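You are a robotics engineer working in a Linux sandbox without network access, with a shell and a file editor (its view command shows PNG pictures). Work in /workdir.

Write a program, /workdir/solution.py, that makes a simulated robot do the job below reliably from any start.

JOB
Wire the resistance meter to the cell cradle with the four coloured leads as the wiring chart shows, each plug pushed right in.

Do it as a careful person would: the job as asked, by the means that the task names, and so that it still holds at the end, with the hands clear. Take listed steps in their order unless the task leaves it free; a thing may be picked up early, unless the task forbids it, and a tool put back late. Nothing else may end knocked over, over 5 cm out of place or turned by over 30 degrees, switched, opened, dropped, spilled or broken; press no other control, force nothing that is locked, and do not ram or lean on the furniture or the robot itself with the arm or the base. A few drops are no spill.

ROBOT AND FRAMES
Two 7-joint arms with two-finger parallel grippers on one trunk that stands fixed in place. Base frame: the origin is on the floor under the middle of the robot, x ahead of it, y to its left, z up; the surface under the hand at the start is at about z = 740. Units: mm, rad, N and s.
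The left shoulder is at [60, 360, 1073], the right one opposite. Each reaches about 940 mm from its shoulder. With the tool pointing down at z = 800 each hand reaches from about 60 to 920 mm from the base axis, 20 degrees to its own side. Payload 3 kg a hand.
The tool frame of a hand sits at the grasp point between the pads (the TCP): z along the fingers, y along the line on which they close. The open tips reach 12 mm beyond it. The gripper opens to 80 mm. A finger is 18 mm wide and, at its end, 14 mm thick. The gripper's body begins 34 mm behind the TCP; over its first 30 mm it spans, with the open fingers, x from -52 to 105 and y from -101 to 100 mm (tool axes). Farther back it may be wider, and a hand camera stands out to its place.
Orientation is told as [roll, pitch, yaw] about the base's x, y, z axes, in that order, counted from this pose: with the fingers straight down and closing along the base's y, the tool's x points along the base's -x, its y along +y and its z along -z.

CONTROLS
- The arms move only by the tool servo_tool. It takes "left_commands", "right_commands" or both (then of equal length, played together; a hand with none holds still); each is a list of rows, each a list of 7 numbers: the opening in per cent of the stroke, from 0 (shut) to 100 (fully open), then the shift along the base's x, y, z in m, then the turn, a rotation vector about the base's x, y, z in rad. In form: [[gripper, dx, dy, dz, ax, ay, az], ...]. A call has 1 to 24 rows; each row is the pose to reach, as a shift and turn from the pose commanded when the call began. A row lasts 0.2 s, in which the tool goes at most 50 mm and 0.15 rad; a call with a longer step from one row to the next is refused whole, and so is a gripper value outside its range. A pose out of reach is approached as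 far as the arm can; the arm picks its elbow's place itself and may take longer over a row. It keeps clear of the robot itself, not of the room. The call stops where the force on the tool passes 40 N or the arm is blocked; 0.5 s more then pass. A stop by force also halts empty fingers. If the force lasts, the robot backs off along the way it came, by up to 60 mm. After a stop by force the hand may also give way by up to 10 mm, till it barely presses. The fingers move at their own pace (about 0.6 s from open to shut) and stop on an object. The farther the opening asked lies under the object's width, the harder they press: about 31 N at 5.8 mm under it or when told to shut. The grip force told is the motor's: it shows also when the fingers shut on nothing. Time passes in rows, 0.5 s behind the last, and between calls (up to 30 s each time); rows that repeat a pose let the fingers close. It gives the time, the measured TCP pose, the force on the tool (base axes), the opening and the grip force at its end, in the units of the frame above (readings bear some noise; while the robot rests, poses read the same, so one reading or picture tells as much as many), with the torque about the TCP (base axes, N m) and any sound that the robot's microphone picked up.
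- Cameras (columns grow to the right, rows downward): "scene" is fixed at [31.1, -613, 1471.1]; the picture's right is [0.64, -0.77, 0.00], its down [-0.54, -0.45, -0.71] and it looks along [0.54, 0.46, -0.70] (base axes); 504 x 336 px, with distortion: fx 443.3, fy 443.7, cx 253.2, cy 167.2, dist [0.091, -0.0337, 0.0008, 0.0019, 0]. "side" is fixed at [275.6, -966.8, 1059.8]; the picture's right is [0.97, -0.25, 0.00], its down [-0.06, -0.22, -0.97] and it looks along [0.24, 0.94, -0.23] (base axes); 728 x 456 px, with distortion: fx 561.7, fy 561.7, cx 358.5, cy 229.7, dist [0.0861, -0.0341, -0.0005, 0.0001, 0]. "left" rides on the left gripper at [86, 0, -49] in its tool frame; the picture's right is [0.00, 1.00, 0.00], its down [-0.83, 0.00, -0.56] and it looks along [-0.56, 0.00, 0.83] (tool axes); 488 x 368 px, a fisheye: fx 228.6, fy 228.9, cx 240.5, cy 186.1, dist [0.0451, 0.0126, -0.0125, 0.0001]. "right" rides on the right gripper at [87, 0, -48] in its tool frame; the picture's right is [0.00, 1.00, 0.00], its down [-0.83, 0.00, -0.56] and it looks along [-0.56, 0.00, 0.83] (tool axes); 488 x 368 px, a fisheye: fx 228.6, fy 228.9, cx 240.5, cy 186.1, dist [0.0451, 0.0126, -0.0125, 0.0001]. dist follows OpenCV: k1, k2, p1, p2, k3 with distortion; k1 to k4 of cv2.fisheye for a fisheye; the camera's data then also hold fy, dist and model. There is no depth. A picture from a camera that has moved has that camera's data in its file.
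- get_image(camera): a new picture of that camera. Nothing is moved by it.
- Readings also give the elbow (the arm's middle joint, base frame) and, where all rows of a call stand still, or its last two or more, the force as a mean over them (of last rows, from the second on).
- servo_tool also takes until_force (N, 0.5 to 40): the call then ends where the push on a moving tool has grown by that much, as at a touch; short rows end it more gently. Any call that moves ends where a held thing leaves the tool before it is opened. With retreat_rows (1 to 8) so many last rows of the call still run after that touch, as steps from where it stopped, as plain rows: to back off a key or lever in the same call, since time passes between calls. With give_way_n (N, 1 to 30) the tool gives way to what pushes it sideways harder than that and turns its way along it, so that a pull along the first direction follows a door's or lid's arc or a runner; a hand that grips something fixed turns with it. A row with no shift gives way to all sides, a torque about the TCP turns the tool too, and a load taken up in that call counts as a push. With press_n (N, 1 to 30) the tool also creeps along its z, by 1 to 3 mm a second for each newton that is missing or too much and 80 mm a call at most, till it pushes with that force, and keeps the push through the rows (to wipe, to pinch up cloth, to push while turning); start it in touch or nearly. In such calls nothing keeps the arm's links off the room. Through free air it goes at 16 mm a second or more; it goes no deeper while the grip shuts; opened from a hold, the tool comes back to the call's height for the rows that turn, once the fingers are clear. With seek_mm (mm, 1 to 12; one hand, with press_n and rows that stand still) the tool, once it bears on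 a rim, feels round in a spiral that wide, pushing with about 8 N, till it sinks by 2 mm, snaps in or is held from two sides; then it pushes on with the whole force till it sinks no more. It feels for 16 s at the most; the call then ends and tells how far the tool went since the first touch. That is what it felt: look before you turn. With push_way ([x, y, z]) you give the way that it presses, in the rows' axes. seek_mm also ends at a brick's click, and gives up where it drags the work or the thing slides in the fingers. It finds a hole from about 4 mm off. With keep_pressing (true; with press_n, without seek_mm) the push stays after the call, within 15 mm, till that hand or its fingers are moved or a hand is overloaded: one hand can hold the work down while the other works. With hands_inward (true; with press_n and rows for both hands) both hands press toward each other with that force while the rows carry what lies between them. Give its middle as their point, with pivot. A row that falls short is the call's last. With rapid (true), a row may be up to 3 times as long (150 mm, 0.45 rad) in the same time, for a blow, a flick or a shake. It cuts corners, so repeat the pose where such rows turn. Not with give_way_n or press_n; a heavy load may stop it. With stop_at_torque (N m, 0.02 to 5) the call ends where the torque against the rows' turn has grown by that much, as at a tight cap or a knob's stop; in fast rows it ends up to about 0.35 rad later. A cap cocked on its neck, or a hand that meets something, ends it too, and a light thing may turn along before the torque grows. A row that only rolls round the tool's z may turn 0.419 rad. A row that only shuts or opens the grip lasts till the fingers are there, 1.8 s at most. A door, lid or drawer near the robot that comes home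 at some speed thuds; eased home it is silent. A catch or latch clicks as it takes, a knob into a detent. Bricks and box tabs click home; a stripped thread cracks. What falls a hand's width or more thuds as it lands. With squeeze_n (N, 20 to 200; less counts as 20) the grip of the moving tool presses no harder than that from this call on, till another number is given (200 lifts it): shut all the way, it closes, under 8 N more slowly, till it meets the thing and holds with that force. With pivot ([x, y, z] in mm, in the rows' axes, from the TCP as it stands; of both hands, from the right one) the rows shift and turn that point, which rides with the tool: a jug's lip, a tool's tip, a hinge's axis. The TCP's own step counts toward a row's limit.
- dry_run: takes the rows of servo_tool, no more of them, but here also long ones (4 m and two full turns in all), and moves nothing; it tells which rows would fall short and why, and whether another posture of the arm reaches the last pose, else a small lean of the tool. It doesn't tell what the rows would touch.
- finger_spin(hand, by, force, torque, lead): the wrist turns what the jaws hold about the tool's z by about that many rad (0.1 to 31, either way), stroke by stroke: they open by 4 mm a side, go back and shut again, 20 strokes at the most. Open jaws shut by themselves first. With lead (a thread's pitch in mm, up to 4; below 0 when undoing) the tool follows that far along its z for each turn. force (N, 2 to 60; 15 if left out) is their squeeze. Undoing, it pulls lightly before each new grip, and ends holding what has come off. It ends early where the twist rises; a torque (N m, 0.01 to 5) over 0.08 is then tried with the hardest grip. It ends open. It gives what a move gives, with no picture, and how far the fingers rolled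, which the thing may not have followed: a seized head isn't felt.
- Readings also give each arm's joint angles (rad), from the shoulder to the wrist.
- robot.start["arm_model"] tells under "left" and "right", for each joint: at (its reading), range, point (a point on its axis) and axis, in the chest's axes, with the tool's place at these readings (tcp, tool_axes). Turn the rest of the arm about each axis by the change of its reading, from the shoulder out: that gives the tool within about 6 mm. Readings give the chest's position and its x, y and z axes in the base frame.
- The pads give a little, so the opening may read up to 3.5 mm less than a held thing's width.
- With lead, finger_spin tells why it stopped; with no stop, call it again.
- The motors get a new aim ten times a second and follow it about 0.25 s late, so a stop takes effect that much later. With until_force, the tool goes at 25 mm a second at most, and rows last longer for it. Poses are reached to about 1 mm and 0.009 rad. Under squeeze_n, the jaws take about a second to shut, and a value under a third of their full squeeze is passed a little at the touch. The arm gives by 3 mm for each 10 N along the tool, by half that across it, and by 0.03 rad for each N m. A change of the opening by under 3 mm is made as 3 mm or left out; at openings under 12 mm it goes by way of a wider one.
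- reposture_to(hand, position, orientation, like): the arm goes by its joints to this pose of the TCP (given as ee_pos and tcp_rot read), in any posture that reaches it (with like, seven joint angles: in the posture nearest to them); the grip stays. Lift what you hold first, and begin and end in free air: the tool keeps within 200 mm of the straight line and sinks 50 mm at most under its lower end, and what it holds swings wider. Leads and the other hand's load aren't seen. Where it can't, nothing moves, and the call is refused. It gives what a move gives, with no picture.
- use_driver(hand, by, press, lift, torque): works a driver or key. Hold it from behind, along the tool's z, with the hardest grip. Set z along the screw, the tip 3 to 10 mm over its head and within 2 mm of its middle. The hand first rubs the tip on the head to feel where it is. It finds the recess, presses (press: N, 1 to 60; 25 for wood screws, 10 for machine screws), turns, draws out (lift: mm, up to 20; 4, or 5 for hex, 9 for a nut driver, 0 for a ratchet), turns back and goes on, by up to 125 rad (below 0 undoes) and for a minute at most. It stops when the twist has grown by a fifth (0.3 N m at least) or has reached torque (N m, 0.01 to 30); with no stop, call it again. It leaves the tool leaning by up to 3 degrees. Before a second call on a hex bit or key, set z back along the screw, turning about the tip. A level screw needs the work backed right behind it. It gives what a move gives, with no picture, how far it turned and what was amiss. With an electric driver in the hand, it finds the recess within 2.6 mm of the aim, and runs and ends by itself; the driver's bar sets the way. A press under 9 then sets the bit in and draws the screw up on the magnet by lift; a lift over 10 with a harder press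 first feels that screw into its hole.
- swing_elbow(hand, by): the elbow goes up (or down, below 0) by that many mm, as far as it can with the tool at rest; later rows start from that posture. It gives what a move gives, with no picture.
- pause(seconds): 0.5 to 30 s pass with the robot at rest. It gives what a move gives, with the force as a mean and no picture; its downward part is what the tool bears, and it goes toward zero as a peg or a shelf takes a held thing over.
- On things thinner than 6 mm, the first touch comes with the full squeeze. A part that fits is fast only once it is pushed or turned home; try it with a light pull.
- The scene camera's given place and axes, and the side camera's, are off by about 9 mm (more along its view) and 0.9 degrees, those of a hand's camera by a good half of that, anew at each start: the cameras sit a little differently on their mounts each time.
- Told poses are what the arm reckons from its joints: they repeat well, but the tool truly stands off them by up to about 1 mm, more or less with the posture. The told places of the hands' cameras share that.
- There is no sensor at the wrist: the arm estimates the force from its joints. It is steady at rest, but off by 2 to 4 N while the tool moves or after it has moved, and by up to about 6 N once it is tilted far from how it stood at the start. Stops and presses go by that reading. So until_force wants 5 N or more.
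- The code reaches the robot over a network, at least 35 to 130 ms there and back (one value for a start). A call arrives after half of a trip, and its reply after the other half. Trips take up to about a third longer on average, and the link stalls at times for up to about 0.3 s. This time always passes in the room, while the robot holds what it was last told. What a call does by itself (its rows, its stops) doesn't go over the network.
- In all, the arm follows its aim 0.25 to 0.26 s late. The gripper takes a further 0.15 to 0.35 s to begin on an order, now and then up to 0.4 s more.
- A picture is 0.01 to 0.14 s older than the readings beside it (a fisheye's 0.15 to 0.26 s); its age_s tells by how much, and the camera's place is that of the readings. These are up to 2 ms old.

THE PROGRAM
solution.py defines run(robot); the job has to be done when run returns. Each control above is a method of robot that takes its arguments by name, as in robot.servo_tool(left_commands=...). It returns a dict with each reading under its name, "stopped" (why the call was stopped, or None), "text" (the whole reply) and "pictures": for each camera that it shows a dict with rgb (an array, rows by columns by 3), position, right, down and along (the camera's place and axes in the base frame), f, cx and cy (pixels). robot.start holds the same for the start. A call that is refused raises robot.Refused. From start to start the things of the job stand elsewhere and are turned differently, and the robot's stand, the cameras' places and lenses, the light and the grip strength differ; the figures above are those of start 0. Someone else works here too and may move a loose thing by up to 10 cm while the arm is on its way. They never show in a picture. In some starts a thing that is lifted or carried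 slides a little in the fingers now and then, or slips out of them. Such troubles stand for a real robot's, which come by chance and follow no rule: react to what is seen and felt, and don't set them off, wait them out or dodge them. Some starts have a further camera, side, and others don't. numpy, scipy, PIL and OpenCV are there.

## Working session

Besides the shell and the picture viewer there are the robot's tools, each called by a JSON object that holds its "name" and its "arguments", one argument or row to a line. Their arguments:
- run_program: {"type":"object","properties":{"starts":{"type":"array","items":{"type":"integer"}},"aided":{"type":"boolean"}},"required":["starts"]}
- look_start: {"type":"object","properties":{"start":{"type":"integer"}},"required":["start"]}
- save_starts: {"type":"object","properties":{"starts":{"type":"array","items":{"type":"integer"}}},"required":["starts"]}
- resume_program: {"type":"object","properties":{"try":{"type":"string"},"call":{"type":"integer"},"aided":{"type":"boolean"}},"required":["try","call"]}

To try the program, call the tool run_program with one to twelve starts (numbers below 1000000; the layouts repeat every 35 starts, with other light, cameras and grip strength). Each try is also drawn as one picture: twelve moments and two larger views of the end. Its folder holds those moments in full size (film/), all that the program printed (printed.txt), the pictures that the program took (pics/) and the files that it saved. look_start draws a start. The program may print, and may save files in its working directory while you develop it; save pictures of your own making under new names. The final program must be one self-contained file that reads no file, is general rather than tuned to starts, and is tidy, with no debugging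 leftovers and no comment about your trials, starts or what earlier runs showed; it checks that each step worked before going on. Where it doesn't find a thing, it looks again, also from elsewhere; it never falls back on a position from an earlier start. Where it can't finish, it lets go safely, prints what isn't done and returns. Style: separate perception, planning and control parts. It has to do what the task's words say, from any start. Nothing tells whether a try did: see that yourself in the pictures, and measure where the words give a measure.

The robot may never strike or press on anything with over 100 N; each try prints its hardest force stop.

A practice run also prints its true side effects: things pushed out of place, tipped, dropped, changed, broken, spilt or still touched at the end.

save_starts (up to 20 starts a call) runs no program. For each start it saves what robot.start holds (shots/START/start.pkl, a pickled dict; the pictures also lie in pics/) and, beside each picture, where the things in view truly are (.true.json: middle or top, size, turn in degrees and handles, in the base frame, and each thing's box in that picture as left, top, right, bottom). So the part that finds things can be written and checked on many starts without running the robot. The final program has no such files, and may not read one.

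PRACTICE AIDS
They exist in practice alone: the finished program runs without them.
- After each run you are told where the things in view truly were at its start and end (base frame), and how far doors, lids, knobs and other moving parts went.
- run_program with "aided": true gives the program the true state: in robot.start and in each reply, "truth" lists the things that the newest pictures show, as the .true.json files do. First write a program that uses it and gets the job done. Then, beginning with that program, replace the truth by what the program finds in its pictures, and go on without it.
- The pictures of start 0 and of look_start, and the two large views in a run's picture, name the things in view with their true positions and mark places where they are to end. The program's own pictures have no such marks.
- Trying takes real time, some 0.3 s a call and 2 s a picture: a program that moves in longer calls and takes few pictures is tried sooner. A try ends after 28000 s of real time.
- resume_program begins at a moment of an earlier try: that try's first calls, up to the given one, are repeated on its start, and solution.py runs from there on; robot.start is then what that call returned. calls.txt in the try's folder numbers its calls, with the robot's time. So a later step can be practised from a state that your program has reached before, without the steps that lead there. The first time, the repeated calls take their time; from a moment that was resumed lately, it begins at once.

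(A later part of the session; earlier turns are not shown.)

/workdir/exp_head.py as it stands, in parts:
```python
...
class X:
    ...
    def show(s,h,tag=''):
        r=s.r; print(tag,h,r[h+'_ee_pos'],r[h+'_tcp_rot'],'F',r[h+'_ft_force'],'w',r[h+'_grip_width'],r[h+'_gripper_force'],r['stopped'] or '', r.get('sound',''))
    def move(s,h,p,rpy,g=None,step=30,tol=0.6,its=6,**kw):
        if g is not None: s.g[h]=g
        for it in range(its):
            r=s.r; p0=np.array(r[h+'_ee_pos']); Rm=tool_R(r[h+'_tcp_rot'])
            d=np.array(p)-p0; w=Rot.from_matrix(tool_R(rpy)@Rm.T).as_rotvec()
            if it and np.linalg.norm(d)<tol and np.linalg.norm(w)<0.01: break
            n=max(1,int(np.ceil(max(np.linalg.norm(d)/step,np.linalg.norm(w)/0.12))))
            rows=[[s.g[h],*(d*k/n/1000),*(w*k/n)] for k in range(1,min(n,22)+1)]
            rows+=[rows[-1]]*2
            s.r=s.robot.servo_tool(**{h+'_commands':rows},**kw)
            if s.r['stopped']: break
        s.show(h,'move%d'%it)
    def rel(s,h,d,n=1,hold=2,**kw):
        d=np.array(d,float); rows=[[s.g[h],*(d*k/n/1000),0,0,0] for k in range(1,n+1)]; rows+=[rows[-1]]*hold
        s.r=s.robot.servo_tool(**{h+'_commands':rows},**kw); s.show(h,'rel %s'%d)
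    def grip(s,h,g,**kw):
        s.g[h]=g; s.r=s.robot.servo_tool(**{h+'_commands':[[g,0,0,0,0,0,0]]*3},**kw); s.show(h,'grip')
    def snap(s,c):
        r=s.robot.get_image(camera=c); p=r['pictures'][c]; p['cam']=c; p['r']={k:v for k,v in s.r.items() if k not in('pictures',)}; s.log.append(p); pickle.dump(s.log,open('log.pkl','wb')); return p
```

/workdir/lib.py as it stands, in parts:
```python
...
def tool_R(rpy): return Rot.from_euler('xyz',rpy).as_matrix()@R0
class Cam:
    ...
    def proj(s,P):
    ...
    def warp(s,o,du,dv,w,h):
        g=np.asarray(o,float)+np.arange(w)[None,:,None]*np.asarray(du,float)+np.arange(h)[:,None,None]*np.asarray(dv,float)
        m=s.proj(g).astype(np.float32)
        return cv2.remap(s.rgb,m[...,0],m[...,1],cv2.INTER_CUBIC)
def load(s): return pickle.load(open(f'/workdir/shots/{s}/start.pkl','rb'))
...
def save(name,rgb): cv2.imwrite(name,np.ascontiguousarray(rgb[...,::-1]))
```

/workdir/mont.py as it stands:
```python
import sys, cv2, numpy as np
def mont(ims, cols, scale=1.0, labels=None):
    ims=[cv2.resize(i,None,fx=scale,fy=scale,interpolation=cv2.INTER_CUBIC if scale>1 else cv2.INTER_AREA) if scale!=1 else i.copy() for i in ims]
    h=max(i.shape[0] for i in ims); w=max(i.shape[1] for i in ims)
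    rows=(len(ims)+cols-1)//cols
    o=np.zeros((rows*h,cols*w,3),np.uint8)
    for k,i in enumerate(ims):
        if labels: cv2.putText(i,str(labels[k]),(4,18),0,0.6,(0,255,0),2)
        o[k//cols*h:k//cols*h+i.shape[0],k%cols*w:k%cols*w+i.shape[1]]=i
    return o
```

```bash
cd /workdir; head -12 runs/004_start0/printed.txt; cat > t2.py <<'E'
from lib import *
from mont import mont
L=pickle.load(open('runs/004_start0/log.pkl','rb'))
ims=[]
for i,ax in [(3,0),(4,1)]:
    p=L[i]; c=Cam(p); r=p['r']; T=np.array(r['right_ee_pos']); R=tool_R(r['right_tcp_rot'])
    u=R[:,ax]; v=R[:,2]
    im=c.warp(T-150*u-170*v,u/3,v/3,900,600).copy()
    for k in range(0,900,150): cv2.line(im,(k,0),(k,600),(255,0,0),1)
    for k in range(60,600,150): cv2.line(im,(0,k),(900,k),(255,0,0),1)
    ims.append(im)
ims+= [cv2.resize(L[i]['rgb'],None,fx=1.6,fy=1.6) for i in (0,1)]
save('v/a.png',mont(ims,2))
E
python3 t2.py
```

```text
move1 right [449.5, -199.7, 900.0] [0.0, 0.002, -0.002] F [2.7, 1.2, 0.3] w 24.1 0.1  
move3 left [450.2, 70.0, 900.0] [0.005, -0.005, -1.565] F [-1.3, 1.5, 0.5] w 80.0 0.0  
move1 left [450.0, 70.4, 999.9] [-0.906, -0.003, -0.005] F [-1.3, -1.3, 1.9] w 80.0 0.1  
move1 right [329.8, -480.2, 950.0] [0.0, 0.0, -0.002] F [1.0, 2.1, 0.1] w 24.1 0.0  
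move1 right [330.3, -480.2, 950.1] [-0.002, 0.002, 1.573] F [0.9, 1.6, -0.5] w 24.1 0.1  
move5 right [332.5, -476.5, 950.4] [-0.002, -0.01, -2.096] F [1.9, -0.2, -1.6] w 24.1 0.1  
move3 left [450.1, 200.1, 1000.1] [0.002, 0.007, -0.004] F [-0.1, 0.7, 1.0] w 80.0 0.1  
move5 right [349.3, -462.3, 925.1] [0.01, -0.058, -2.007] F [1.6, 0.1, 2.0] w 28.1 0.2  
move5 right [349.3, -462.3, 925.1] [0.01, -0.058, -2.007] F [1.8, -0.1, 1.8] w 28.1 0.0  
grip right [349.3, -462.3, 925.1] [0.01, -0.058, -2.007] F [1.8, 0.0, 1.9] w 0.0 24.5  
rel [ 0.  0. 60.] right [349.3, -462.3, 985.9] [0.01, -0.058, -2.007] F [1.1, -0.2, 0.2] w 0.0 23.8  
move5 right [365.7, -446.7, 975.1] [0.017, -0.082, -1.911] F [1.4, -0.2, 0.1] w 0.0 24.2  
```

View /workdir/v/a.png

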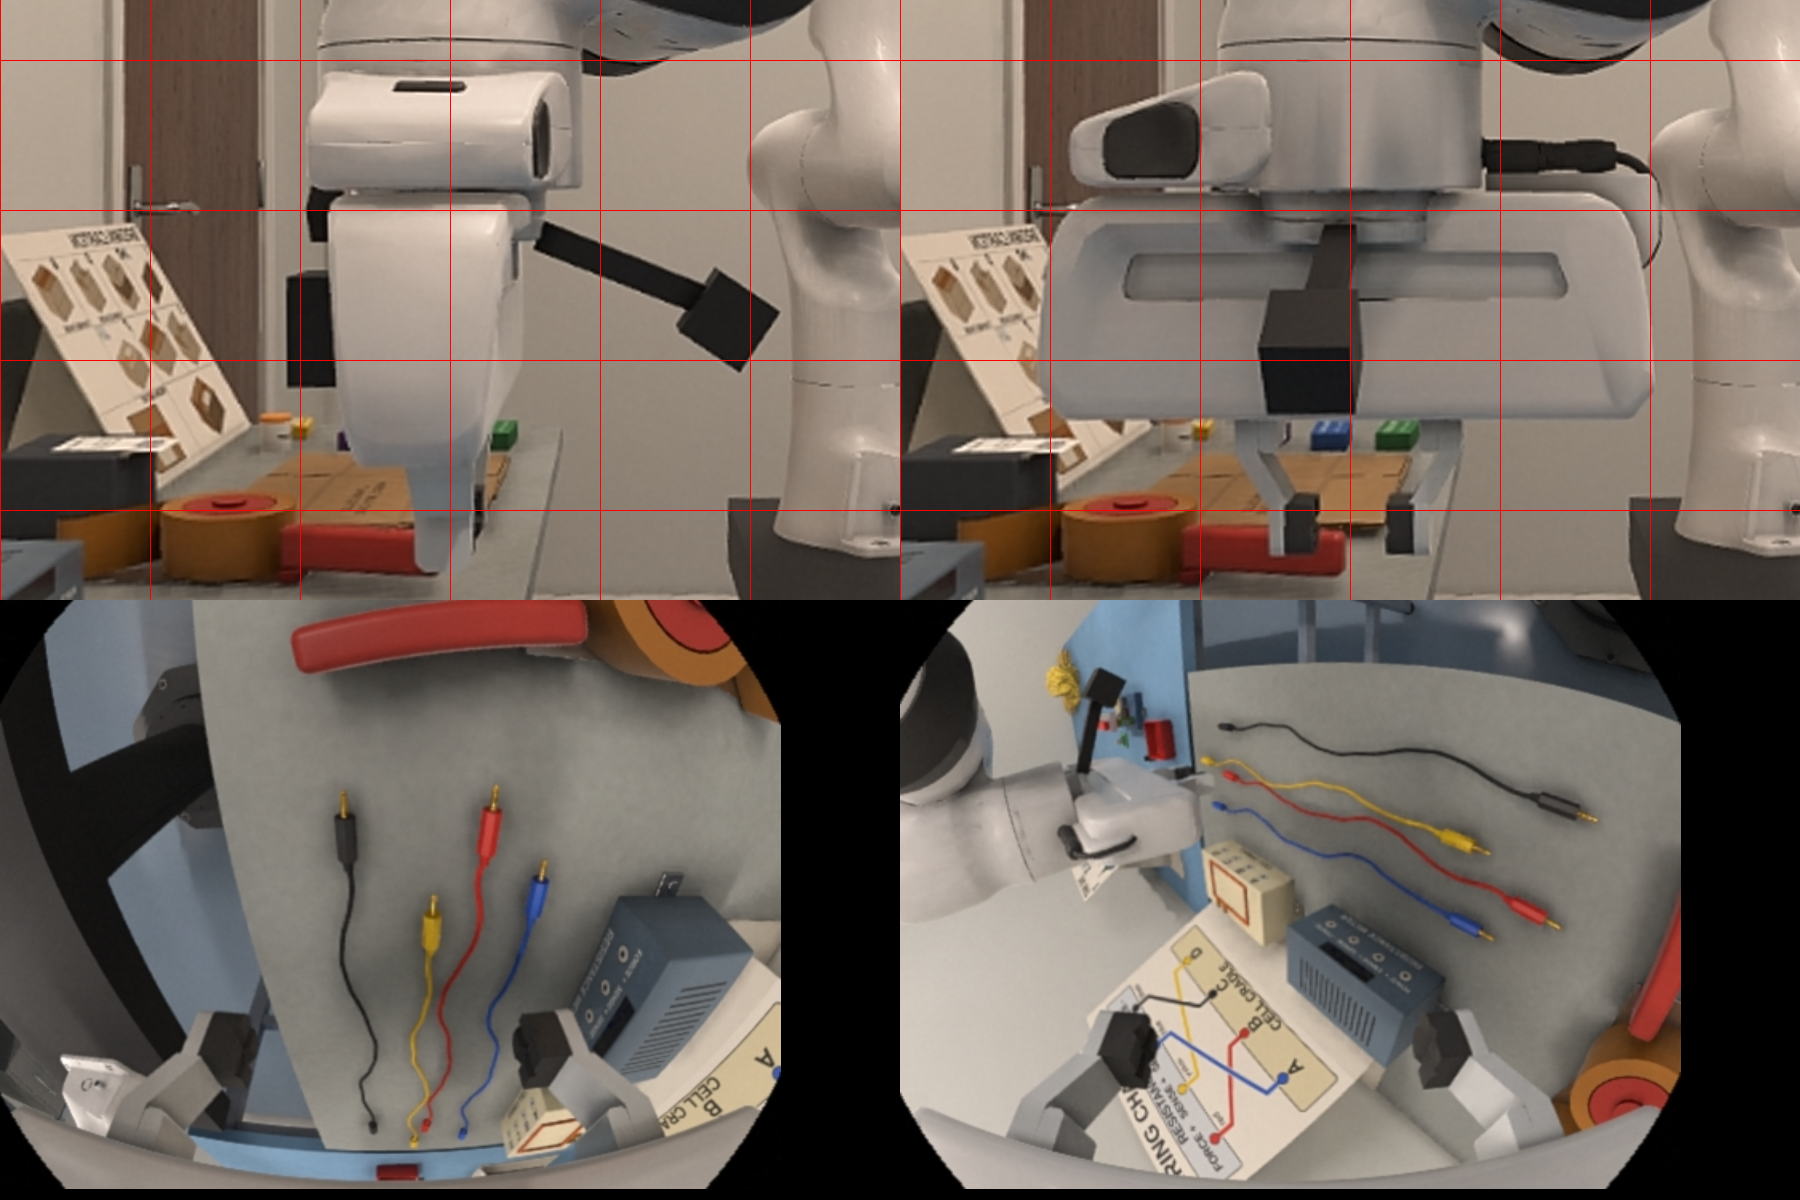

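```bash
cd /workdir; python3 - <<'E'
s=open('exp_head.py').read()
s=s.replace("""            n=max(1,int(np.ceil(max(np.linalg.norm(d)/step,np.linalg.norm(w)/0.12))))
            rows=[[s.g[h],*(d*k/n/1000),*(w*k/n)] for k in range(1,min(n,22)+1)]
""","""            e0=np.array(r[h+'_tcp_rot']); de=np.array(rpy)-e0
            n=max(1,int(np.ceil(max(np.linalg.norm(d)/step,np.linalg.norm(de)/0.11))))
            rows=[[s.g[h],*(d*k/n/1000),*Rot.from_matrix(tool_R(e0+de*k/n)@Rm.T).as_rotvec()] for k in range(1,min(n,22)+1)]
""")
open('exp_head.py','w').write(s)
E
cat exp_head.py > solution.py; cat >> solution.py <<'E'
def run(robot):
    x=X(robot)
    x.move('left',[450,200,1000],[0,0,0])
    x.move('right',[330,-480,950],[0,0,-1.57],g=0); x.snap('side')
    x.move('right',[330,-480,950],[0,0,0.2],g=15); x.snap('side')
    t=-0.2
    x.move('right',[435,-396,800],[0,t,-1.56],g=35); x.snap('right')
    x.move('right',[435,-394,755],[0,t,-1.56],step=10); x.snap('right'); x.snap('side')
    x.grip('right',0); x.snap('right'); x.snap('side')
    x.rel('right',[0,0,60],4); x.snap('right'); x.snap('side')
    x.move('right',[560,-343,800],[0,t,0]); x.snap('right'); x.snap('side')
    x.move('right',[592,-343,782],[0,t,0]); x.snap('right'); x.snap('side')
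    for k in range(12):
        x.rel('right',[3,0,0],2)
        if x.r['stopped'] or abs(x.r['right_ft_force'][0])>22: break
    x.snap('right'); x.snap('side')
E
```

```text
(no output)
```

{"name": "run_program", "arguments": {
  "starts": [0]
}}

```text
start 0: the program ran to its end; ended at 47 s after 40 calls; force stops 0; side effects: lead black b is still touched; picture: runs/005_start0/film.png
truly, at the start (base frame, mm): red lead middle [516.0, -161.0, 743.0]; red plug middle [516.0, 73.0, 746.0], turned 180.0 degrees; red plug middle [513.0, -396.0, 746.0], turned 177.0 degrees; yellow lead middle [492.0, -240.0, 743.0]; yellow plug middle [485.0, -6.0, 746.0], turned -4.0 degrees; yellow plug middle [501.0, -473.0, 746.0], turned -178.0 degrees; blue lead middle [567.0, -211.0, 743.0]; blue plug middle [560.0, 24.0, 746.0], turned 2.0 degrees; blue plug middle [578.0, -444.0, 746.0], turned -178.0 degrees; black lead middle [429.0, -167.0, 743.0]; black plug middle [427.0, 67.0, 746.0], turned 1.0 degrees; black plug middle [435.0, -400.0, 746.0], turned -179.0 degrees; red tape gun middle [559.0, 214.0, 769.0], turned 10.0 degrees
truly, at the end (base frame, mm): red lead middle [516.0, -161.0, 743.0]; red plug middle [516.0, 73.0, 746.0], turned 180.0 degrees; red plug middle [513.0, -396.0, 746.0], turned 177.0 degrees; yellow lead middle [492.0, -240.0, 743.0]; yellow plug middle [485.0, -6.0, 746.0], turned -178.0 degrees; yellow plug middle [501.0, -473.0, 746.0], turned -178.0 degrees; blue lead middle [567.0, -211.0, 743.0]; blue plug middle [560.0, 24.0, 746.0], turned 2.0 degrees; blue plug middle [578.0, -444.0, 746.0], turned -178.0 degrees; black lead middle [478.0, -183.0, 746.0]; black plug middle [426.0, 44.0, 747.0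], turned -172.0 degrees; black plug middle [608.0, -343.0, 771.0], turned -5.0 degrees; red tape gun middle [559.0, 214.0, 769.0], turned 10.0 degrees; wiring chart middle [842.0, -223.0, 919.0], turned -92.0 degrees; brown carton right bottom flap middle [437.0, 415.0, 744.0], turned to -0.0 degrees (shut 90.0, open 0.0); brown carton right wall middle [520.0, 415.0, 744.0], turned to 2.0 degrees (shut 90.0, open 0.0)
truly, parts that move: brown carton right bottom flap turns from 90 (shut) to 0 (open) degrees: -0 at the start, -0 to -0 on the way, -0 at the end; brown carton right wall turns from 90 (shut) to 0 (open) degrees: 2 at the start, 2 to 2 on the way, 2 at the end; brown carton back bottom flap turns from 90 (shut) to 0 (open) degrees: 0 at the start, 0 to 0 on the way, 0 at the end
move1 left [449.7, 200.0, 999.9] [0.0, 0.0, 0.001] F [-0.3, -1.6, 0.3] w 80.0 0.2  
move1 right [329.8, -480.2, 950.0] [0.0, 0.002, -1.569] F [2.5, -1.6, 0.5] w 0.0 20.0  
move1 right [330.4, -480.2, 950.0] [0.0, 0.0, 0.199] F [2.3, 2.7, 0.5] w 12.0 0.0  
move1 right [434.6, -396.0, 799.6] [-0.003, -0.203, -1.56] F [2.4, 1.2, 1.5] w 28.1 0.1  
move2 right [435.4, -393.9, 754.8] [0.002, -0.196, -1.561] F [1.3, 1.7, 1.4] w 28.1 0.0  
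grip right [435.5, -393.8, 754.8] [-0.005, -0.202, -1.56] F [1.3, 0.1, 1.1] w 11.7 31.6  
rel [ 0.  0. 60.] right [434.9, -393.8, 814.3] [0.002, -0.204, -1.559] F [1.8, 1.9, -0.2] w 11.7 30.9  
move5 right [560.3, -342.6, 800.6] [0.0, -0.201, 0.005] F [0.8, 0.8, 0.2] w 11.7 30.6  
move4 right [592.4, -342.8, 782.1] [0.0, -0.201, 0.003] F [0.4, 1.2, 0.3] w 11.7 31.0  
rel [3. 0. 0.] right [594.8, -342.8, 782.3] [0.0, -0.199, 0.003] F [0.3, 1.0, 0.6] w 11.7 30.9  
rel [3. 0. 0.] right [598.1, -343.0, 782.4] [0.0, -0.199, 0.003] F [1.2, 0.2, 0.2] w 11.7 30.8  
rel [3. 0. 0.] right [601.9, -342.8, 782.2] [0.0, -0.201, 0.003] F [-0.3, 0.5, 0.0] w 11.7 31.0  
rel [3. 0. 0.] right [602.1, -342.7, 782.0] [0.0, -0.197, 0.002] F [-7.5, -0.9, 2.2] w 11.7 31.0  
rel [3. 0. 0.] right [602.2, -342.8, 781.8] [0.0, -0.194, 0.003] F [-14.8, -0.2, 3.9] w 11.7 31.2  
rel [3. 0. 0.] right [602.6, -343.0, 780.8] [-0.002, -0.187, 0.005] F [-19.9, 0.6, 2.5] w 11.7 30.8  
rel [3. 0. 0.] right [604.6, -343.1, 778.6] [-0.002, -0.183, 0.005] F [-23.1, 0.7, 0.1] w 11.6 31.2
```

```bash
cd /workdir; cat > t3.py <<'E'
from lib import *
from mont import mont
import sys
L=pickle.load(open(sys.argv[1]+'/log.pkl','rb'))
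ims=[]
for p in L:
    c=Cam(p)
    if p['cam']=='side':
        T=np.array(p['r']['right_ee_pos']); u,v=c.proj(T)
        im=cv2.getRectSubPix(p['rgb'],(122,92),(float(u),float(v)-10)); ims.append(cv2.resize(im,None,fx=4,fy=4,interpolation=cv2.INTER_CUBIC))
    else:
        ims.append(cv2.resize(p['rgb'][170:354,122:366],None,fx=2,fy=2,interpolation=cv2.INTER_CUBIC))
save('v/a.png',mont(ims,4,1,list(range(len(ims)))))
E
python3 t3.py runs/005_start0
```

```text
(no output)
```

View /workdir/v/a.png

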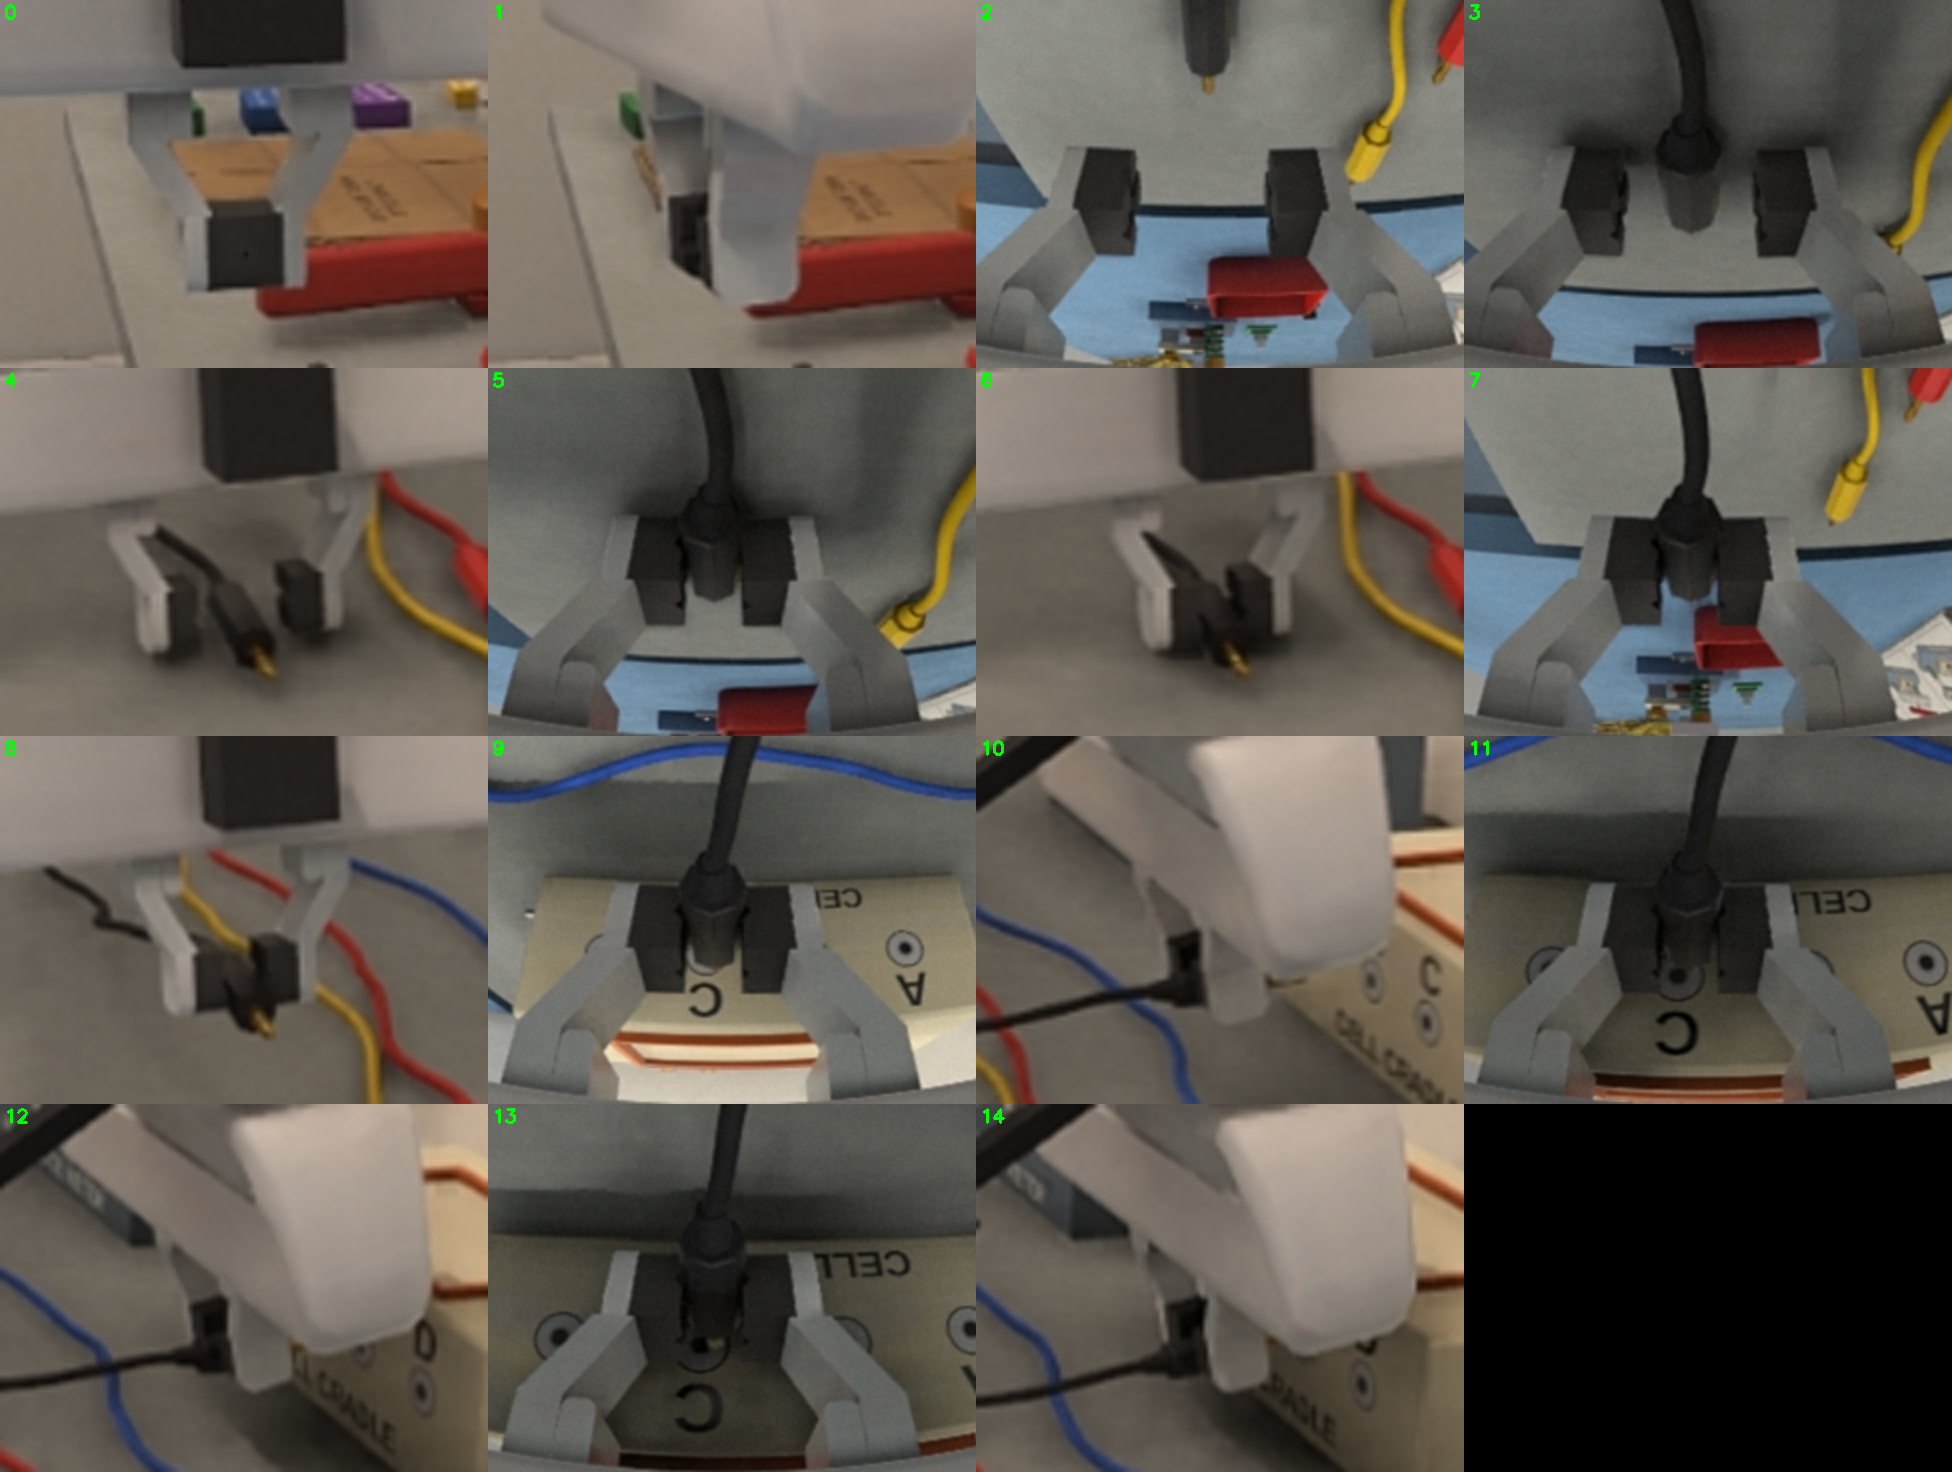

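```bash
cd /workdir; sed -n 24,33p runs/005_start0/calls.txt; cat exp_head.py > solution.py; cat >> solution.py <<'E'
def run(robot):
    x=X(robot); x.g['right']=0; h='right'
    x.show(h)
    x.rel(h,[8,0,0],2)
    x.r=robot.servo_tool(right_commands=[[0,0,0,0,0,0,0]]*3,press_n=12,seek_mm=5,push_way=[1,0,0]); print(x.r['text'])
    x.snap('right'); x.snap('side')
    for k in range(12):
        x.rel('right',[2,0,0],2)
        if x.r['stopped'] or abs(x.r['right_ft_force'][0])>28: break
    x.snap('right'); x.snap('side')
    x.rel('right',[-7,0,0],2)
    x.grip(h,24)
    x.snap('right'); x.snap('side')
    x.rel('right',[0,0,30],3)
    x.snap('right'); x.snap('side')
    x.rel('right',[-30,0,20],3)
    x.snap('right'); x.snap('side')
    x.move(h,[560,-250,900],[0,0,0],g=100); x.snap('right'); x.snap('side')
E
```

```text
24 32.1 s get_image
25 32.2 s get_image
26 33.6 s servo_tool
27 34.7 s servo_tool
28 35.9 s servo_tool
29 37.1 s servo_tool
30 37.1 s get_image
31 37.2 s get_image
32 38.6 s servo_tool
33 40.0 s servo_tool
```

{"name": "resume_program", "arguments": {
  "try": "runs/005_start0",
  "call": 29
}}

```text
start 0: the program ran to its end; ended at 74 s after 34 calls; force stops 0; side effects: none; picture: runs/006_start0/film.png
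truly, at the start (base frame, mm): red lead middle [516.0, -161.0, 743.0]; red plug middle [516.0, 73.0, 746.0], turned 180.0 degrees; red plug middle [513.0, -396.0, 746.0], turned 177.0 degrees; yellow lead middle [492.0, -240.0, 743.0]; yellow plug middle [485.0, -6.0, 746.0], turned -4.0 degrees; yellow plug middle [501.0, -473.0, 746.0], turned -178.0 degrees; blue lead middle [567.0, -211.0, 743.0]; blue plug middle [560.0, 24.0, 746.0], turned 2.0 degrees; blue plug middle [578.0, -444.0, 746.0], turned -178.0 degrees; black lead middle [429.0, -167.0, 743.0]; black plug middle [427.0, 67.0, 746.0], turned 1.0 degrees; black plug middle [435.0, -400.0, 746.0], turned -179.0 degrees; red tape gun middle [559.0, 214.0, 769.0], turned 10.0 degrees
truly, at the end (base frame, mm): red lead middle [516.0, -161.0, 743.0]; red plug middle [516.0, 73.0, 746.0], turned 180.0 degrees; red plug middle [513.0, -396.0, 746.0], turned 177.0 degrees; yellow lead middle [492.0, -240.0, 743.0]; yellow plug middle [485.0, -6.0, 746.0], turned -178.0 degrees; yellow plug middle [501.0, -473.0, 746.0], turned -178.0 degrees; blue lead middle [567.0, -211.0, 743.0]; blue plug middle [560.0, 24.0, 746.0], turned 2.0 degrees; blue plug middle [578.0, -444.0, 746.0], turned -178.0 degrees; black lead middle [486.0, -187.0, 750.0]; black plug middle [426.0, 37.0, 747.0], turned -170.0 degrees; black plug middle [620.0, -347.0, 773.0], turned -25.0 degrees; red tape gun middle [559.0, 214.0, 769.0], turned 10.0 degrees; wiring chart middle [842.0, -223.0, 919.0], turned -92.0 degrees; brown carton right bottom flap middle [437.0, 415.0, 744.0], turned to -0.0 degrees (shut 90.0, open 0.0); brown carton right wall middle [520.0, 415.0, 744.0], turned to 2.0 degrees (shut 90.0, open 0.0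)
truly, parts that move: brown carton right bottom flap turns from 90 (shut) to 0 (open) degrees: -0 at the start, -0 to -0 on the way, -0 at the end; brown carton right wall turns from 90 (shut) to 0 (open) degrees: 2 at the start, 2 to 2 on the way, 2 at the end; brown carton back bottom flap turns from 90 (shut) to 0 (open) degrees: 0 at the start, 0 to 0 on the way, 0 at the end
1, -0.2, 0.95]
left_wrist_torque: [-0.04, -0.19, -0.04]
left_grip_width: 80.0
left_gripper_force: 0.1
left_joint angles: [0.424, -0.283, -0.033, 2.578, -0.012, 0.846, 0.401]
left_elbow: [53.1, 366.0, 1399.2]
right_ee_pos: [613.0, -346.8, 782.0]
right_tcp_rot: [0.003, -0.177, 0.0]
right_ft_force: [-0.4, 1.7, 0.4]
right_mean force: [-6.26, 0.8, 1.06]
right_wrist_torque: [-0.33, 0.15, -0.12]
right_grip_width: 11.7
right_gripper_force: 30.6
right_joint angles: [-0.197, 0.529, 0.164, 2.279, -0.394, 0.176, 0.319]
right_elbow: [288.0, -392.0, 1305.1]
right joints allow a turn about the tool's z of: [2.793, -4.538]
the right tool went since the first touch: [11.0, -4.4, 0.0]
chest position: [0.0, 0.0, 1073.0]
chest axes: [[1.0, 0.0, 0.0], [0.0, 1.0, 0.0], [0.0, 0.0, 1.0]]
stopped in row 3 (right hand): it sank and bears again, or is held from two sides; the commanded pose is now the measured one
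rel [2. 0. 0.] right [613.0, -346.8, 782.1] [0.003, -0.175, 0.002] F [-4.0, 1.5, 1.6] w 11.7 31.1  
rel [2. 0. 0.] right [613.2, -346.8, 782.1] [0.003, -0.171, 0.002] F [-11.9, 2.0, 4.7] w 11.7 30.9  
rel [2. 0. 0.] right [614.2, -347.1, 782.2] [0.003, -0.169, 0.003] F [-15.4, 2.3, 4.3] w 11.7 30.7  
rel [2. 0. 0.] right [614.7, -347.0, 781.4] [0.002, -0.166, 0.002] F [-18.6, 1.6, 5.7] w 11.7 31.0  
rel [2. 0. 0.] right [615.1, -347.0, 781.3] [0.002, -0.16, 0.002] F [-22.4, 0.7, 5.2] w 11.7 31.5  
rel [2. 0. 0.] right [617.3, -346.8, 781.2] [0.002, -0.159, 0.002] F [-22.9, -0.3, 4.0] w 11.7 30.9  
rel [2. 0. 0.] right [619.4, -346.8, 781.3] [0.002, -0.159, 0.004] F [-22.7, -0.6, 4.2] w 11.7 30.8  
rel [2. 0. 0.] right [621.4, -346.9, 781.1] [0.002, -0.16, 0.004] F [-23.8, -0.9, 4.3] w 11.7 30.9  
rel [2. 0. 0.] right [623.6, -346.9, 781.3] [0.002, -0.16, 0.004] F [-22.5, 0.0, 5.1] w 11.7 31.0  
rel [2. 0. 0.] right [624.7, -346.9, 781.2] [0.002, -0.159, 0.002] F [-25.0, 0.6, 5.0] w 11.8 30.9  
rel [2. 0. 0.] right [624.7, -346.9, 781.2] [0.002, -0.155, 0.002] F [-31.1, 0.7, 7.1] w 11.7 30.7  
rel [-7.  0.  0.] right [624.7, -346.9, 781.2] [0.002, -0.162, 0.002] F [-13.0, 1.4, 1.3] w 11.7 30.9  
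grip right [624.6, -346.9, 781.3] [0.002, -0.161, 0.002] F [-1.4, -0.7, 0.5] w 18.7 0.0  
rel [ 0.  0. 30.] right [624.6, -346.8, 808.2] [0.002, -0.161, 0.0] F [-7.6, 0.9, -3.9] w 18.7 0.0  
rel [-30.   0.  20.] right [598.0, -346.9, 831.9] [0.0, -0.173, 0.002] F [2.9, 0.0, -1.3] w 18.7 0.1  
move5 right [560.1, -250.4, 900.2] [-0.002, 0.005, -0.002] F [2.5, 0.1, -0.9] w 79.8 0.1
```

```bash
cd /workdir; python3 t3.py runs/006_start0; python3 -c "
from lib import *
from mont import mont
L=pickle.load(open('runs/006_start0/log.pkl','rb'))
a=cv2.imread('v/a.png')[:,:,::-1]
a[736:1104,976:1464]=L[-2]['rgb']; a[736:1104,1464:]=L[-1]['rgb'][88:,150:638]
save('v/a.png',a)
"
```

```text
(no output)
```

View /workdir/v/a.png

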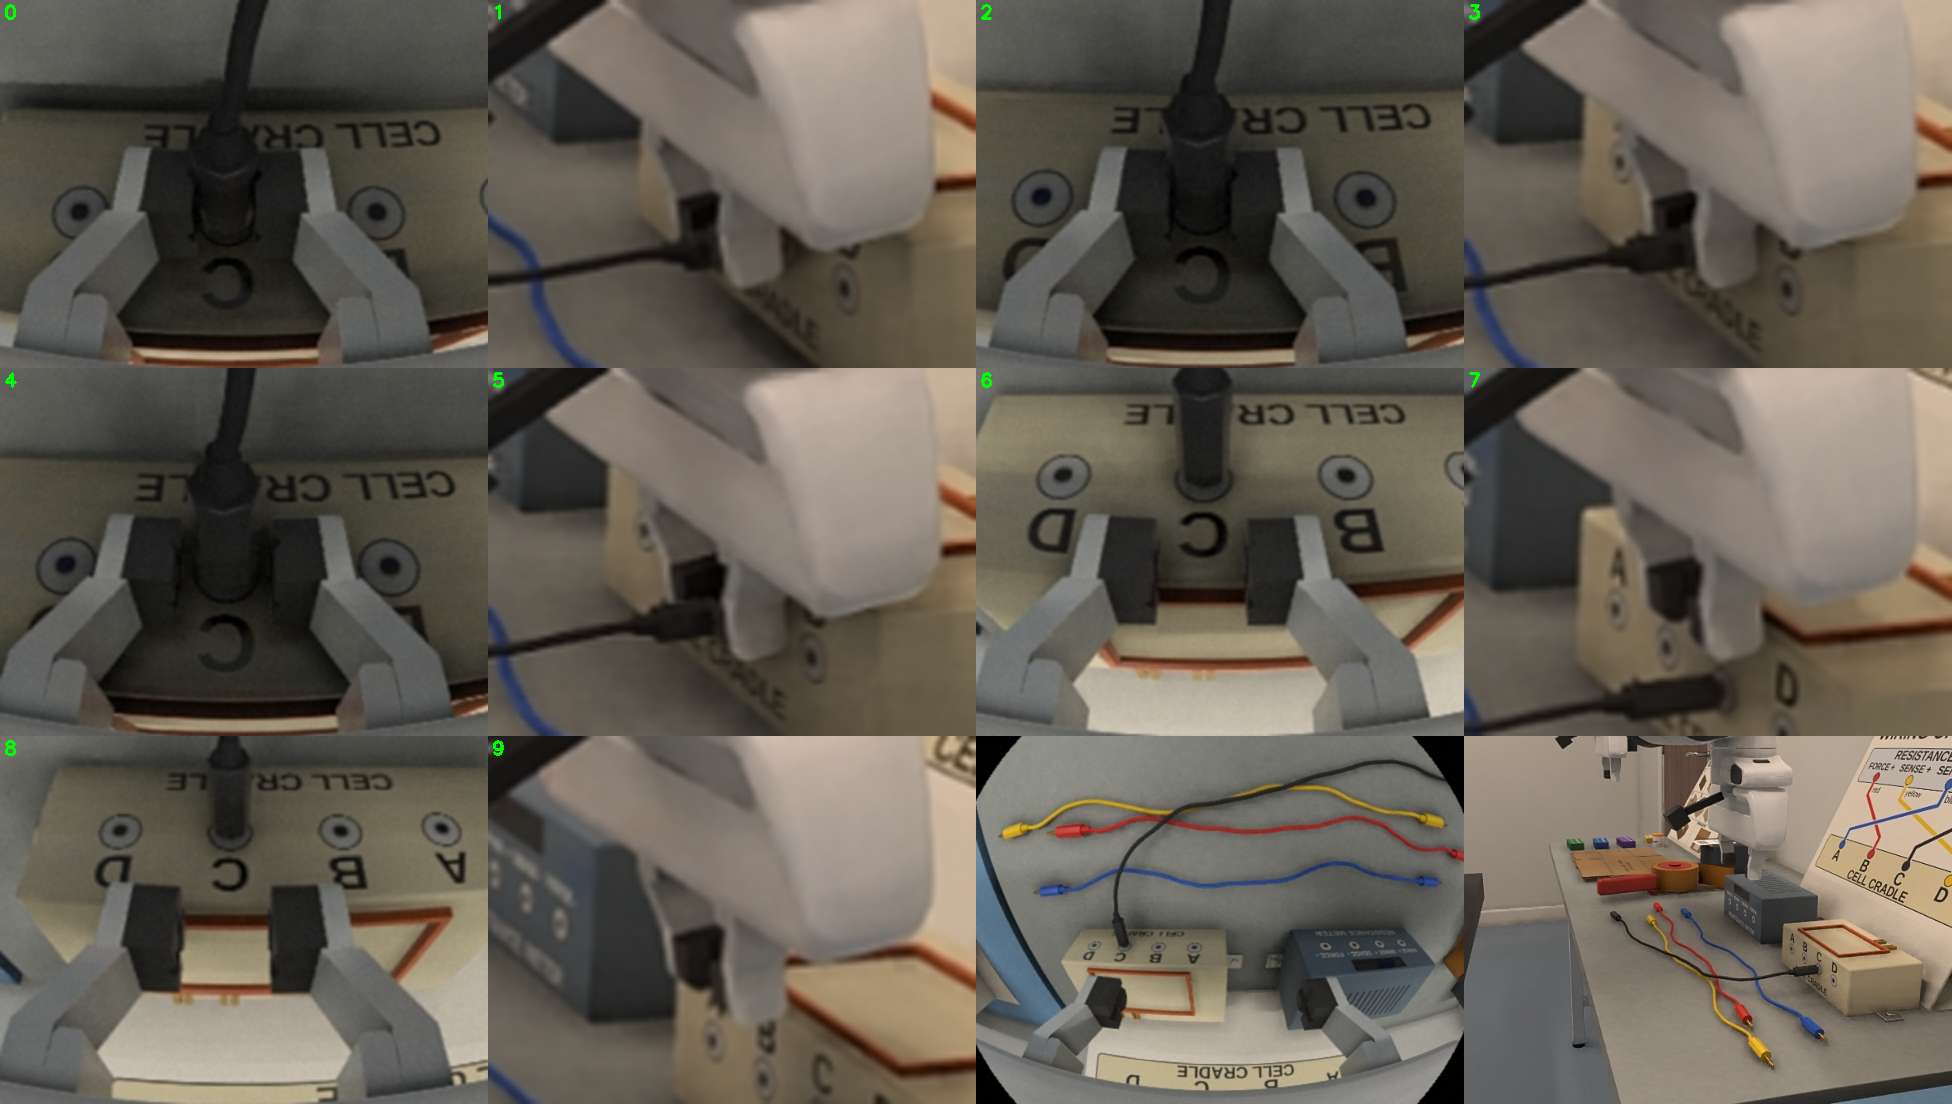

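```bash
cd /workdir; tail -3 runs/006_start0/calls.txt; cat exp_head.py > solution.py; cat >> solution.py <<'E'
def run(robot):
    x=X(robot); x.g['right']=100; h='right'
    def looks():
        x.move(h,[600,-347,880],[0,0,0],g=100)
        x.move(h,[680,-347,850],[0,0.25,0]); x.snap('right')
        x.move(h,[620,-400,850],[0,0,-1.2]); x.snap('right')
        x.move(h,[600,-347,880],[0,0,0])
    looks()
    x.move(h,[591,-347,810],[0,-0.2,0],g=25)
    x.move(h,[591,-347,781],[0,-0.2,0],step=10)
    x.snap('right'); x.snap('side')
    x.grip(h,0); x.snap('right'); x.snap('side')
    for k in range(16):
        x.rel('right',[2,0,0],2)
        print([l for l in x.r['text'].split('\n') if not l.startswith(('left','right_','chest','clock','right joints'))])
        if x.r['stopped'] or abs(x.r['right_ft_force'][0])>33: break
    x.snap('right'); x.snap('side')
    x.rel('right',[-11,0,0],2)
    x.grip(h,24)
    x.rel('right',[0,0,30],3)
    looks()
E
```

```text
61 73.4 s servo_tool
62 73.5 s get_image
63 73.6 s get_image
```

{"name": "resume_program", "arguments": {
  "try": "runs/006_start0",
  "call": 61
}}

```text
start 0: the program ran to its end; ended at 134 s after 47 calls; force stops 0; side effects: none; picture: runs/007_start0/film.png
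truly, at the start (base frame, mm): red lead middle [516.0, -161.0, 743.0]; red plug middle [516.0, 73.0, 746.0], turned 180.0 degrees; red plug middle [513.0, -396.0, 746.0], turned 177.0 degrees; yellow lead middle [492.0, -240.0, 743.0]; yellow plug middle [485.0, -6.0, 746.0], turned -4.0 degrees; yellow plug middle [501.0, -473.0, 746.0], turned -178.0 degrees; blue lead middle [567.0, -211.0, 743.0]; blue plug middle [560.0, 24.0, 746.0], turned 2.0 degrees; blue plug middle [578.0, -444.0, 746.0], turned -178.0 degrees; black lead middle [429.0, -167.0, 743.0]; black plug middle [427.0, 67.0, 746.0], turned 1.0 degrees; black plug middle [435.0, -400.0, 746.0], turned -179.0 degrees; red tape gun middle [559.0, 214.0, 769.0], turned 10.0 degrees
truly, at the end (base frame, mm): red lead middle [516.0, -161.0, 743.0]; red plug middle [516.0, 73.0, 746.0], turned 180.0 degrees; red plug middle [513.0, -396.0, 746.0], turned 177.0 degrees; yellow lead middle [492.0, -240.0, 743.0]; yellow plug middle [485.0, -6.0, 746.0], turned 1.0 degrees; yellow plug middle [501.0, -473.0, 746.0], turned -178.0 degrees; blue lead middle [567.0, -211.0, 743.0]; blue plug middle [560.0, 24.0, 746.0], turned 2.0 degrees; blue plug middle [578.0, -444.0, 746.0], turned -178.0 degrees; black lead middle [488.0, -187.0, 750.0]; black plug middle [426.0, 37.0, 747.0], turned -170.0 degrees; black plug middle [624.0, -347.0, 774.0], turned 89.0 degrees; wiring chart middle [842.0, -223.0, 919.0], turned -92.0 degrees; red tape gun middle [559.0, 214.0, 769.0], turned 10.0 degrees; brown carton right bottom flap middle [437.0, 415.0, 744.0], turned to -0.0 degrees (shut 90.0, open 0.0); brown carton right wall middle [520.0, 415.0, 744.0], turned to 2.0 degrees (shut 90.0, open 0.0)
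truly, parts that move: brown carton right bottom flap turns from 90 (shut) to 0 (open) degrees: -0 at the start, -0 to -0 on the way, -0 at the end; brown carton right wall turns from 90 (shut) to 0 (open) degrees: 2 at the start, 2 to 2 on the way, 2 at the end
002, -0.197, -0.007] F [-0.3, 1.3, 0.5] w 20.1 0.1  
grip right [591.2, -347.0, 781.1] [0.002, -0.197, -0.007] F [-0.2, 1.0, 1.2] w 11.3 31.3  
rel [2. 0. 0.] right [591.2, -346.9, 781.1] [0.002, -0.194, -0.009] F [-6.4, 0.0, 2.8] w 11.3 30.9  
[]
rel [2. 0. 0.] right [591.3, -346.9, 781.1] [0.002, -0.192, -0.007] F [-10.0, 0.5, 4.0] w 11.3 30.7  
[]
rel [2. 0. 0.] right [591.4, -346.9, 780.9] [0.0, -0.187, -0.007] F [-17.2, -0.1, 6.7] w 11.3 30.7  
[]
rel [2. 0. 0.] right [592.4, -346.9, 780.6] [-0.002, -0.187, -0.005] F [-17.5, 0.0, 3.8] w 11.3 31.3  
[]
rel [2. 0. 0.] right [593.8, -346.8, 780.4] [-0.002, -0.185, -0.003] F [-18.6, -0.8, 4.8] w 11.4 30.9  
[]
rel [2. 0. 0.] right [595.9, -346.7, 780.5] [-0.002, -0.185, -0.003] F [-18.1, -0.5, 4.9] w 11.4 31.0  
[]
rel [2. 0. 0.] right [598.2, -346.5, 780.1] [-0.002, -0.185, -0.005] F [-18.1, -0.2, 4.6] w 11.6 30.7  
[]
rel [2. 0. 0.] right [600.1, -346.5, 780.1] [0.0, -0.185, -0.005] F [-18.1, 0.7, 5.5] w 11.6 30.6  
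[]
rel [2. 0. 0.] right [601.7, -346.4, 780.2] [-0.002, -0.183, -0.003] F [-18.4, 0.8, 6.4] w 11.6 30.8  
[]
rel [2. 0. 0.] right [603.6, -346.6, 780.2] [-0.002, -0.183, -0.003] F [-19.8, 0.5, 4.7] w 11.7 30.9  
[]
rel [2. 0. 0.] right [605.2, -346.6, 780.0] [-0.002, -0.183, -0.005] F [-20.5, -0.8, 4.6] w 11.7 30.5  
[]
rel [2. 0. 0.] right [607.2, -346.4, 780.2] [-0.002, -0.181, -0.005] F [-21.9, -1.6, 4.8] w 11.7 30.3  
[]
rel [2. 0. 0.] right [609.8, -346.4, 779.9] [-0.002, -0.183, -0.005] F [-20.2, 0.0, 3.7] w 11.7 31.3  
[]
rel [2. 0. 0.] right [611.2, -346.4, 779.6] [-0.002, -0.183, -0.005] F [-20.2, 0.9, 5.0] w 11.7 30.9  
[]
rel [2. 0. 0.] right [614.4, -346.5, 779.3] [0.0, -0.185, -0.005] F [-16.6, 0.0, 1.7] w 11.7 31.1  
[]
rel [2. 0. 0.] right [616.5, -346.6, 779.5] [-0.002, -0.185, -0.005] F [-17.0, -0.4, 2.6] w 11.7 30.5  
['heard: snap']
rel [-11.   0.   0.] right [616.4, -346.5, 779.8] [0.0, -0.199, -0.005] F [11.7, 1.9, 1.8] w 11.9 31.3  
grip right [616.4, -346.5, 779.8] [0.0, -0.199, -0.005] F [0.3, 1.2, 1.3] w 18.9 0.1  
rel [ 0.  0. 30.] right [611.7, -346.6, 811.3] [0.0, -0.199, -0.007] F [2.1, -0.5, -0.2] w 18.9 0.0  
move2 right [600.0, -346.7, 879.9] [-0.005, 0.005, -0.003] F [-0.6, 1.1, 0.9] w 80.0 0.0  
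move5 right [679.6, -347.3, 849.7] [0.007, 0.246, 0.004] F [3.1, -0.3, 0.7] w 80.0 0.0  
move1 right [619.7, -400.0, 850.3] [-0.003, 0.002, -1.201] F [3.3, 0.9, 0.5] w 80.0 0.2  
move1 right [600.4, -346.9, 879.7] [-0.003, 0.002, 0.0] F [2.8, 0.6, -0.1] w 80.0 0.0
```

```bash
cd /workdir; cat > t4.py <<'E'
from lib import *
from mont import mont
L=pickle.load(open('runs/007_start0/log.pkl','rb'))
ims=[]
for p in L:
    c=Cam(p)
    T=np.array([620,-347,774.]); u,v=c.proj(T)
    im=cv2.getRectSubPix(p['rgb'],(122,92),(float(u),float(v))); ims.append(cv2.resize(im,None,fx=4,fy=4,interpolation=cv2.INTER_CUBIC))
save('v/a.png',mont(ims,4,1,list(range(len(ims)))))
print(L[6]['r'].keys())
E
python3 t4.py
```

```text
dict_keys(['stopped', 'text', 'clock', 'left_ee_pos', 'left_tcp_rot', 'left_ft_force', 'left_mean force', 'left_wrist_torque', 'left_grip_width', 'left_gripper_force', 'left_joint angles', 'left_elbow', 'right_ee_pos', 'right_tcp_rot', 'right_ft_force', 'right_mean force', 'right_wrist_torque', 'right_grip_width', 'right_gripper_force', 'right_joint angles', 'right_elbow', "right joints allow a turn about the tool's z of", 'chest position', 'chest axes', 'heard'])
```

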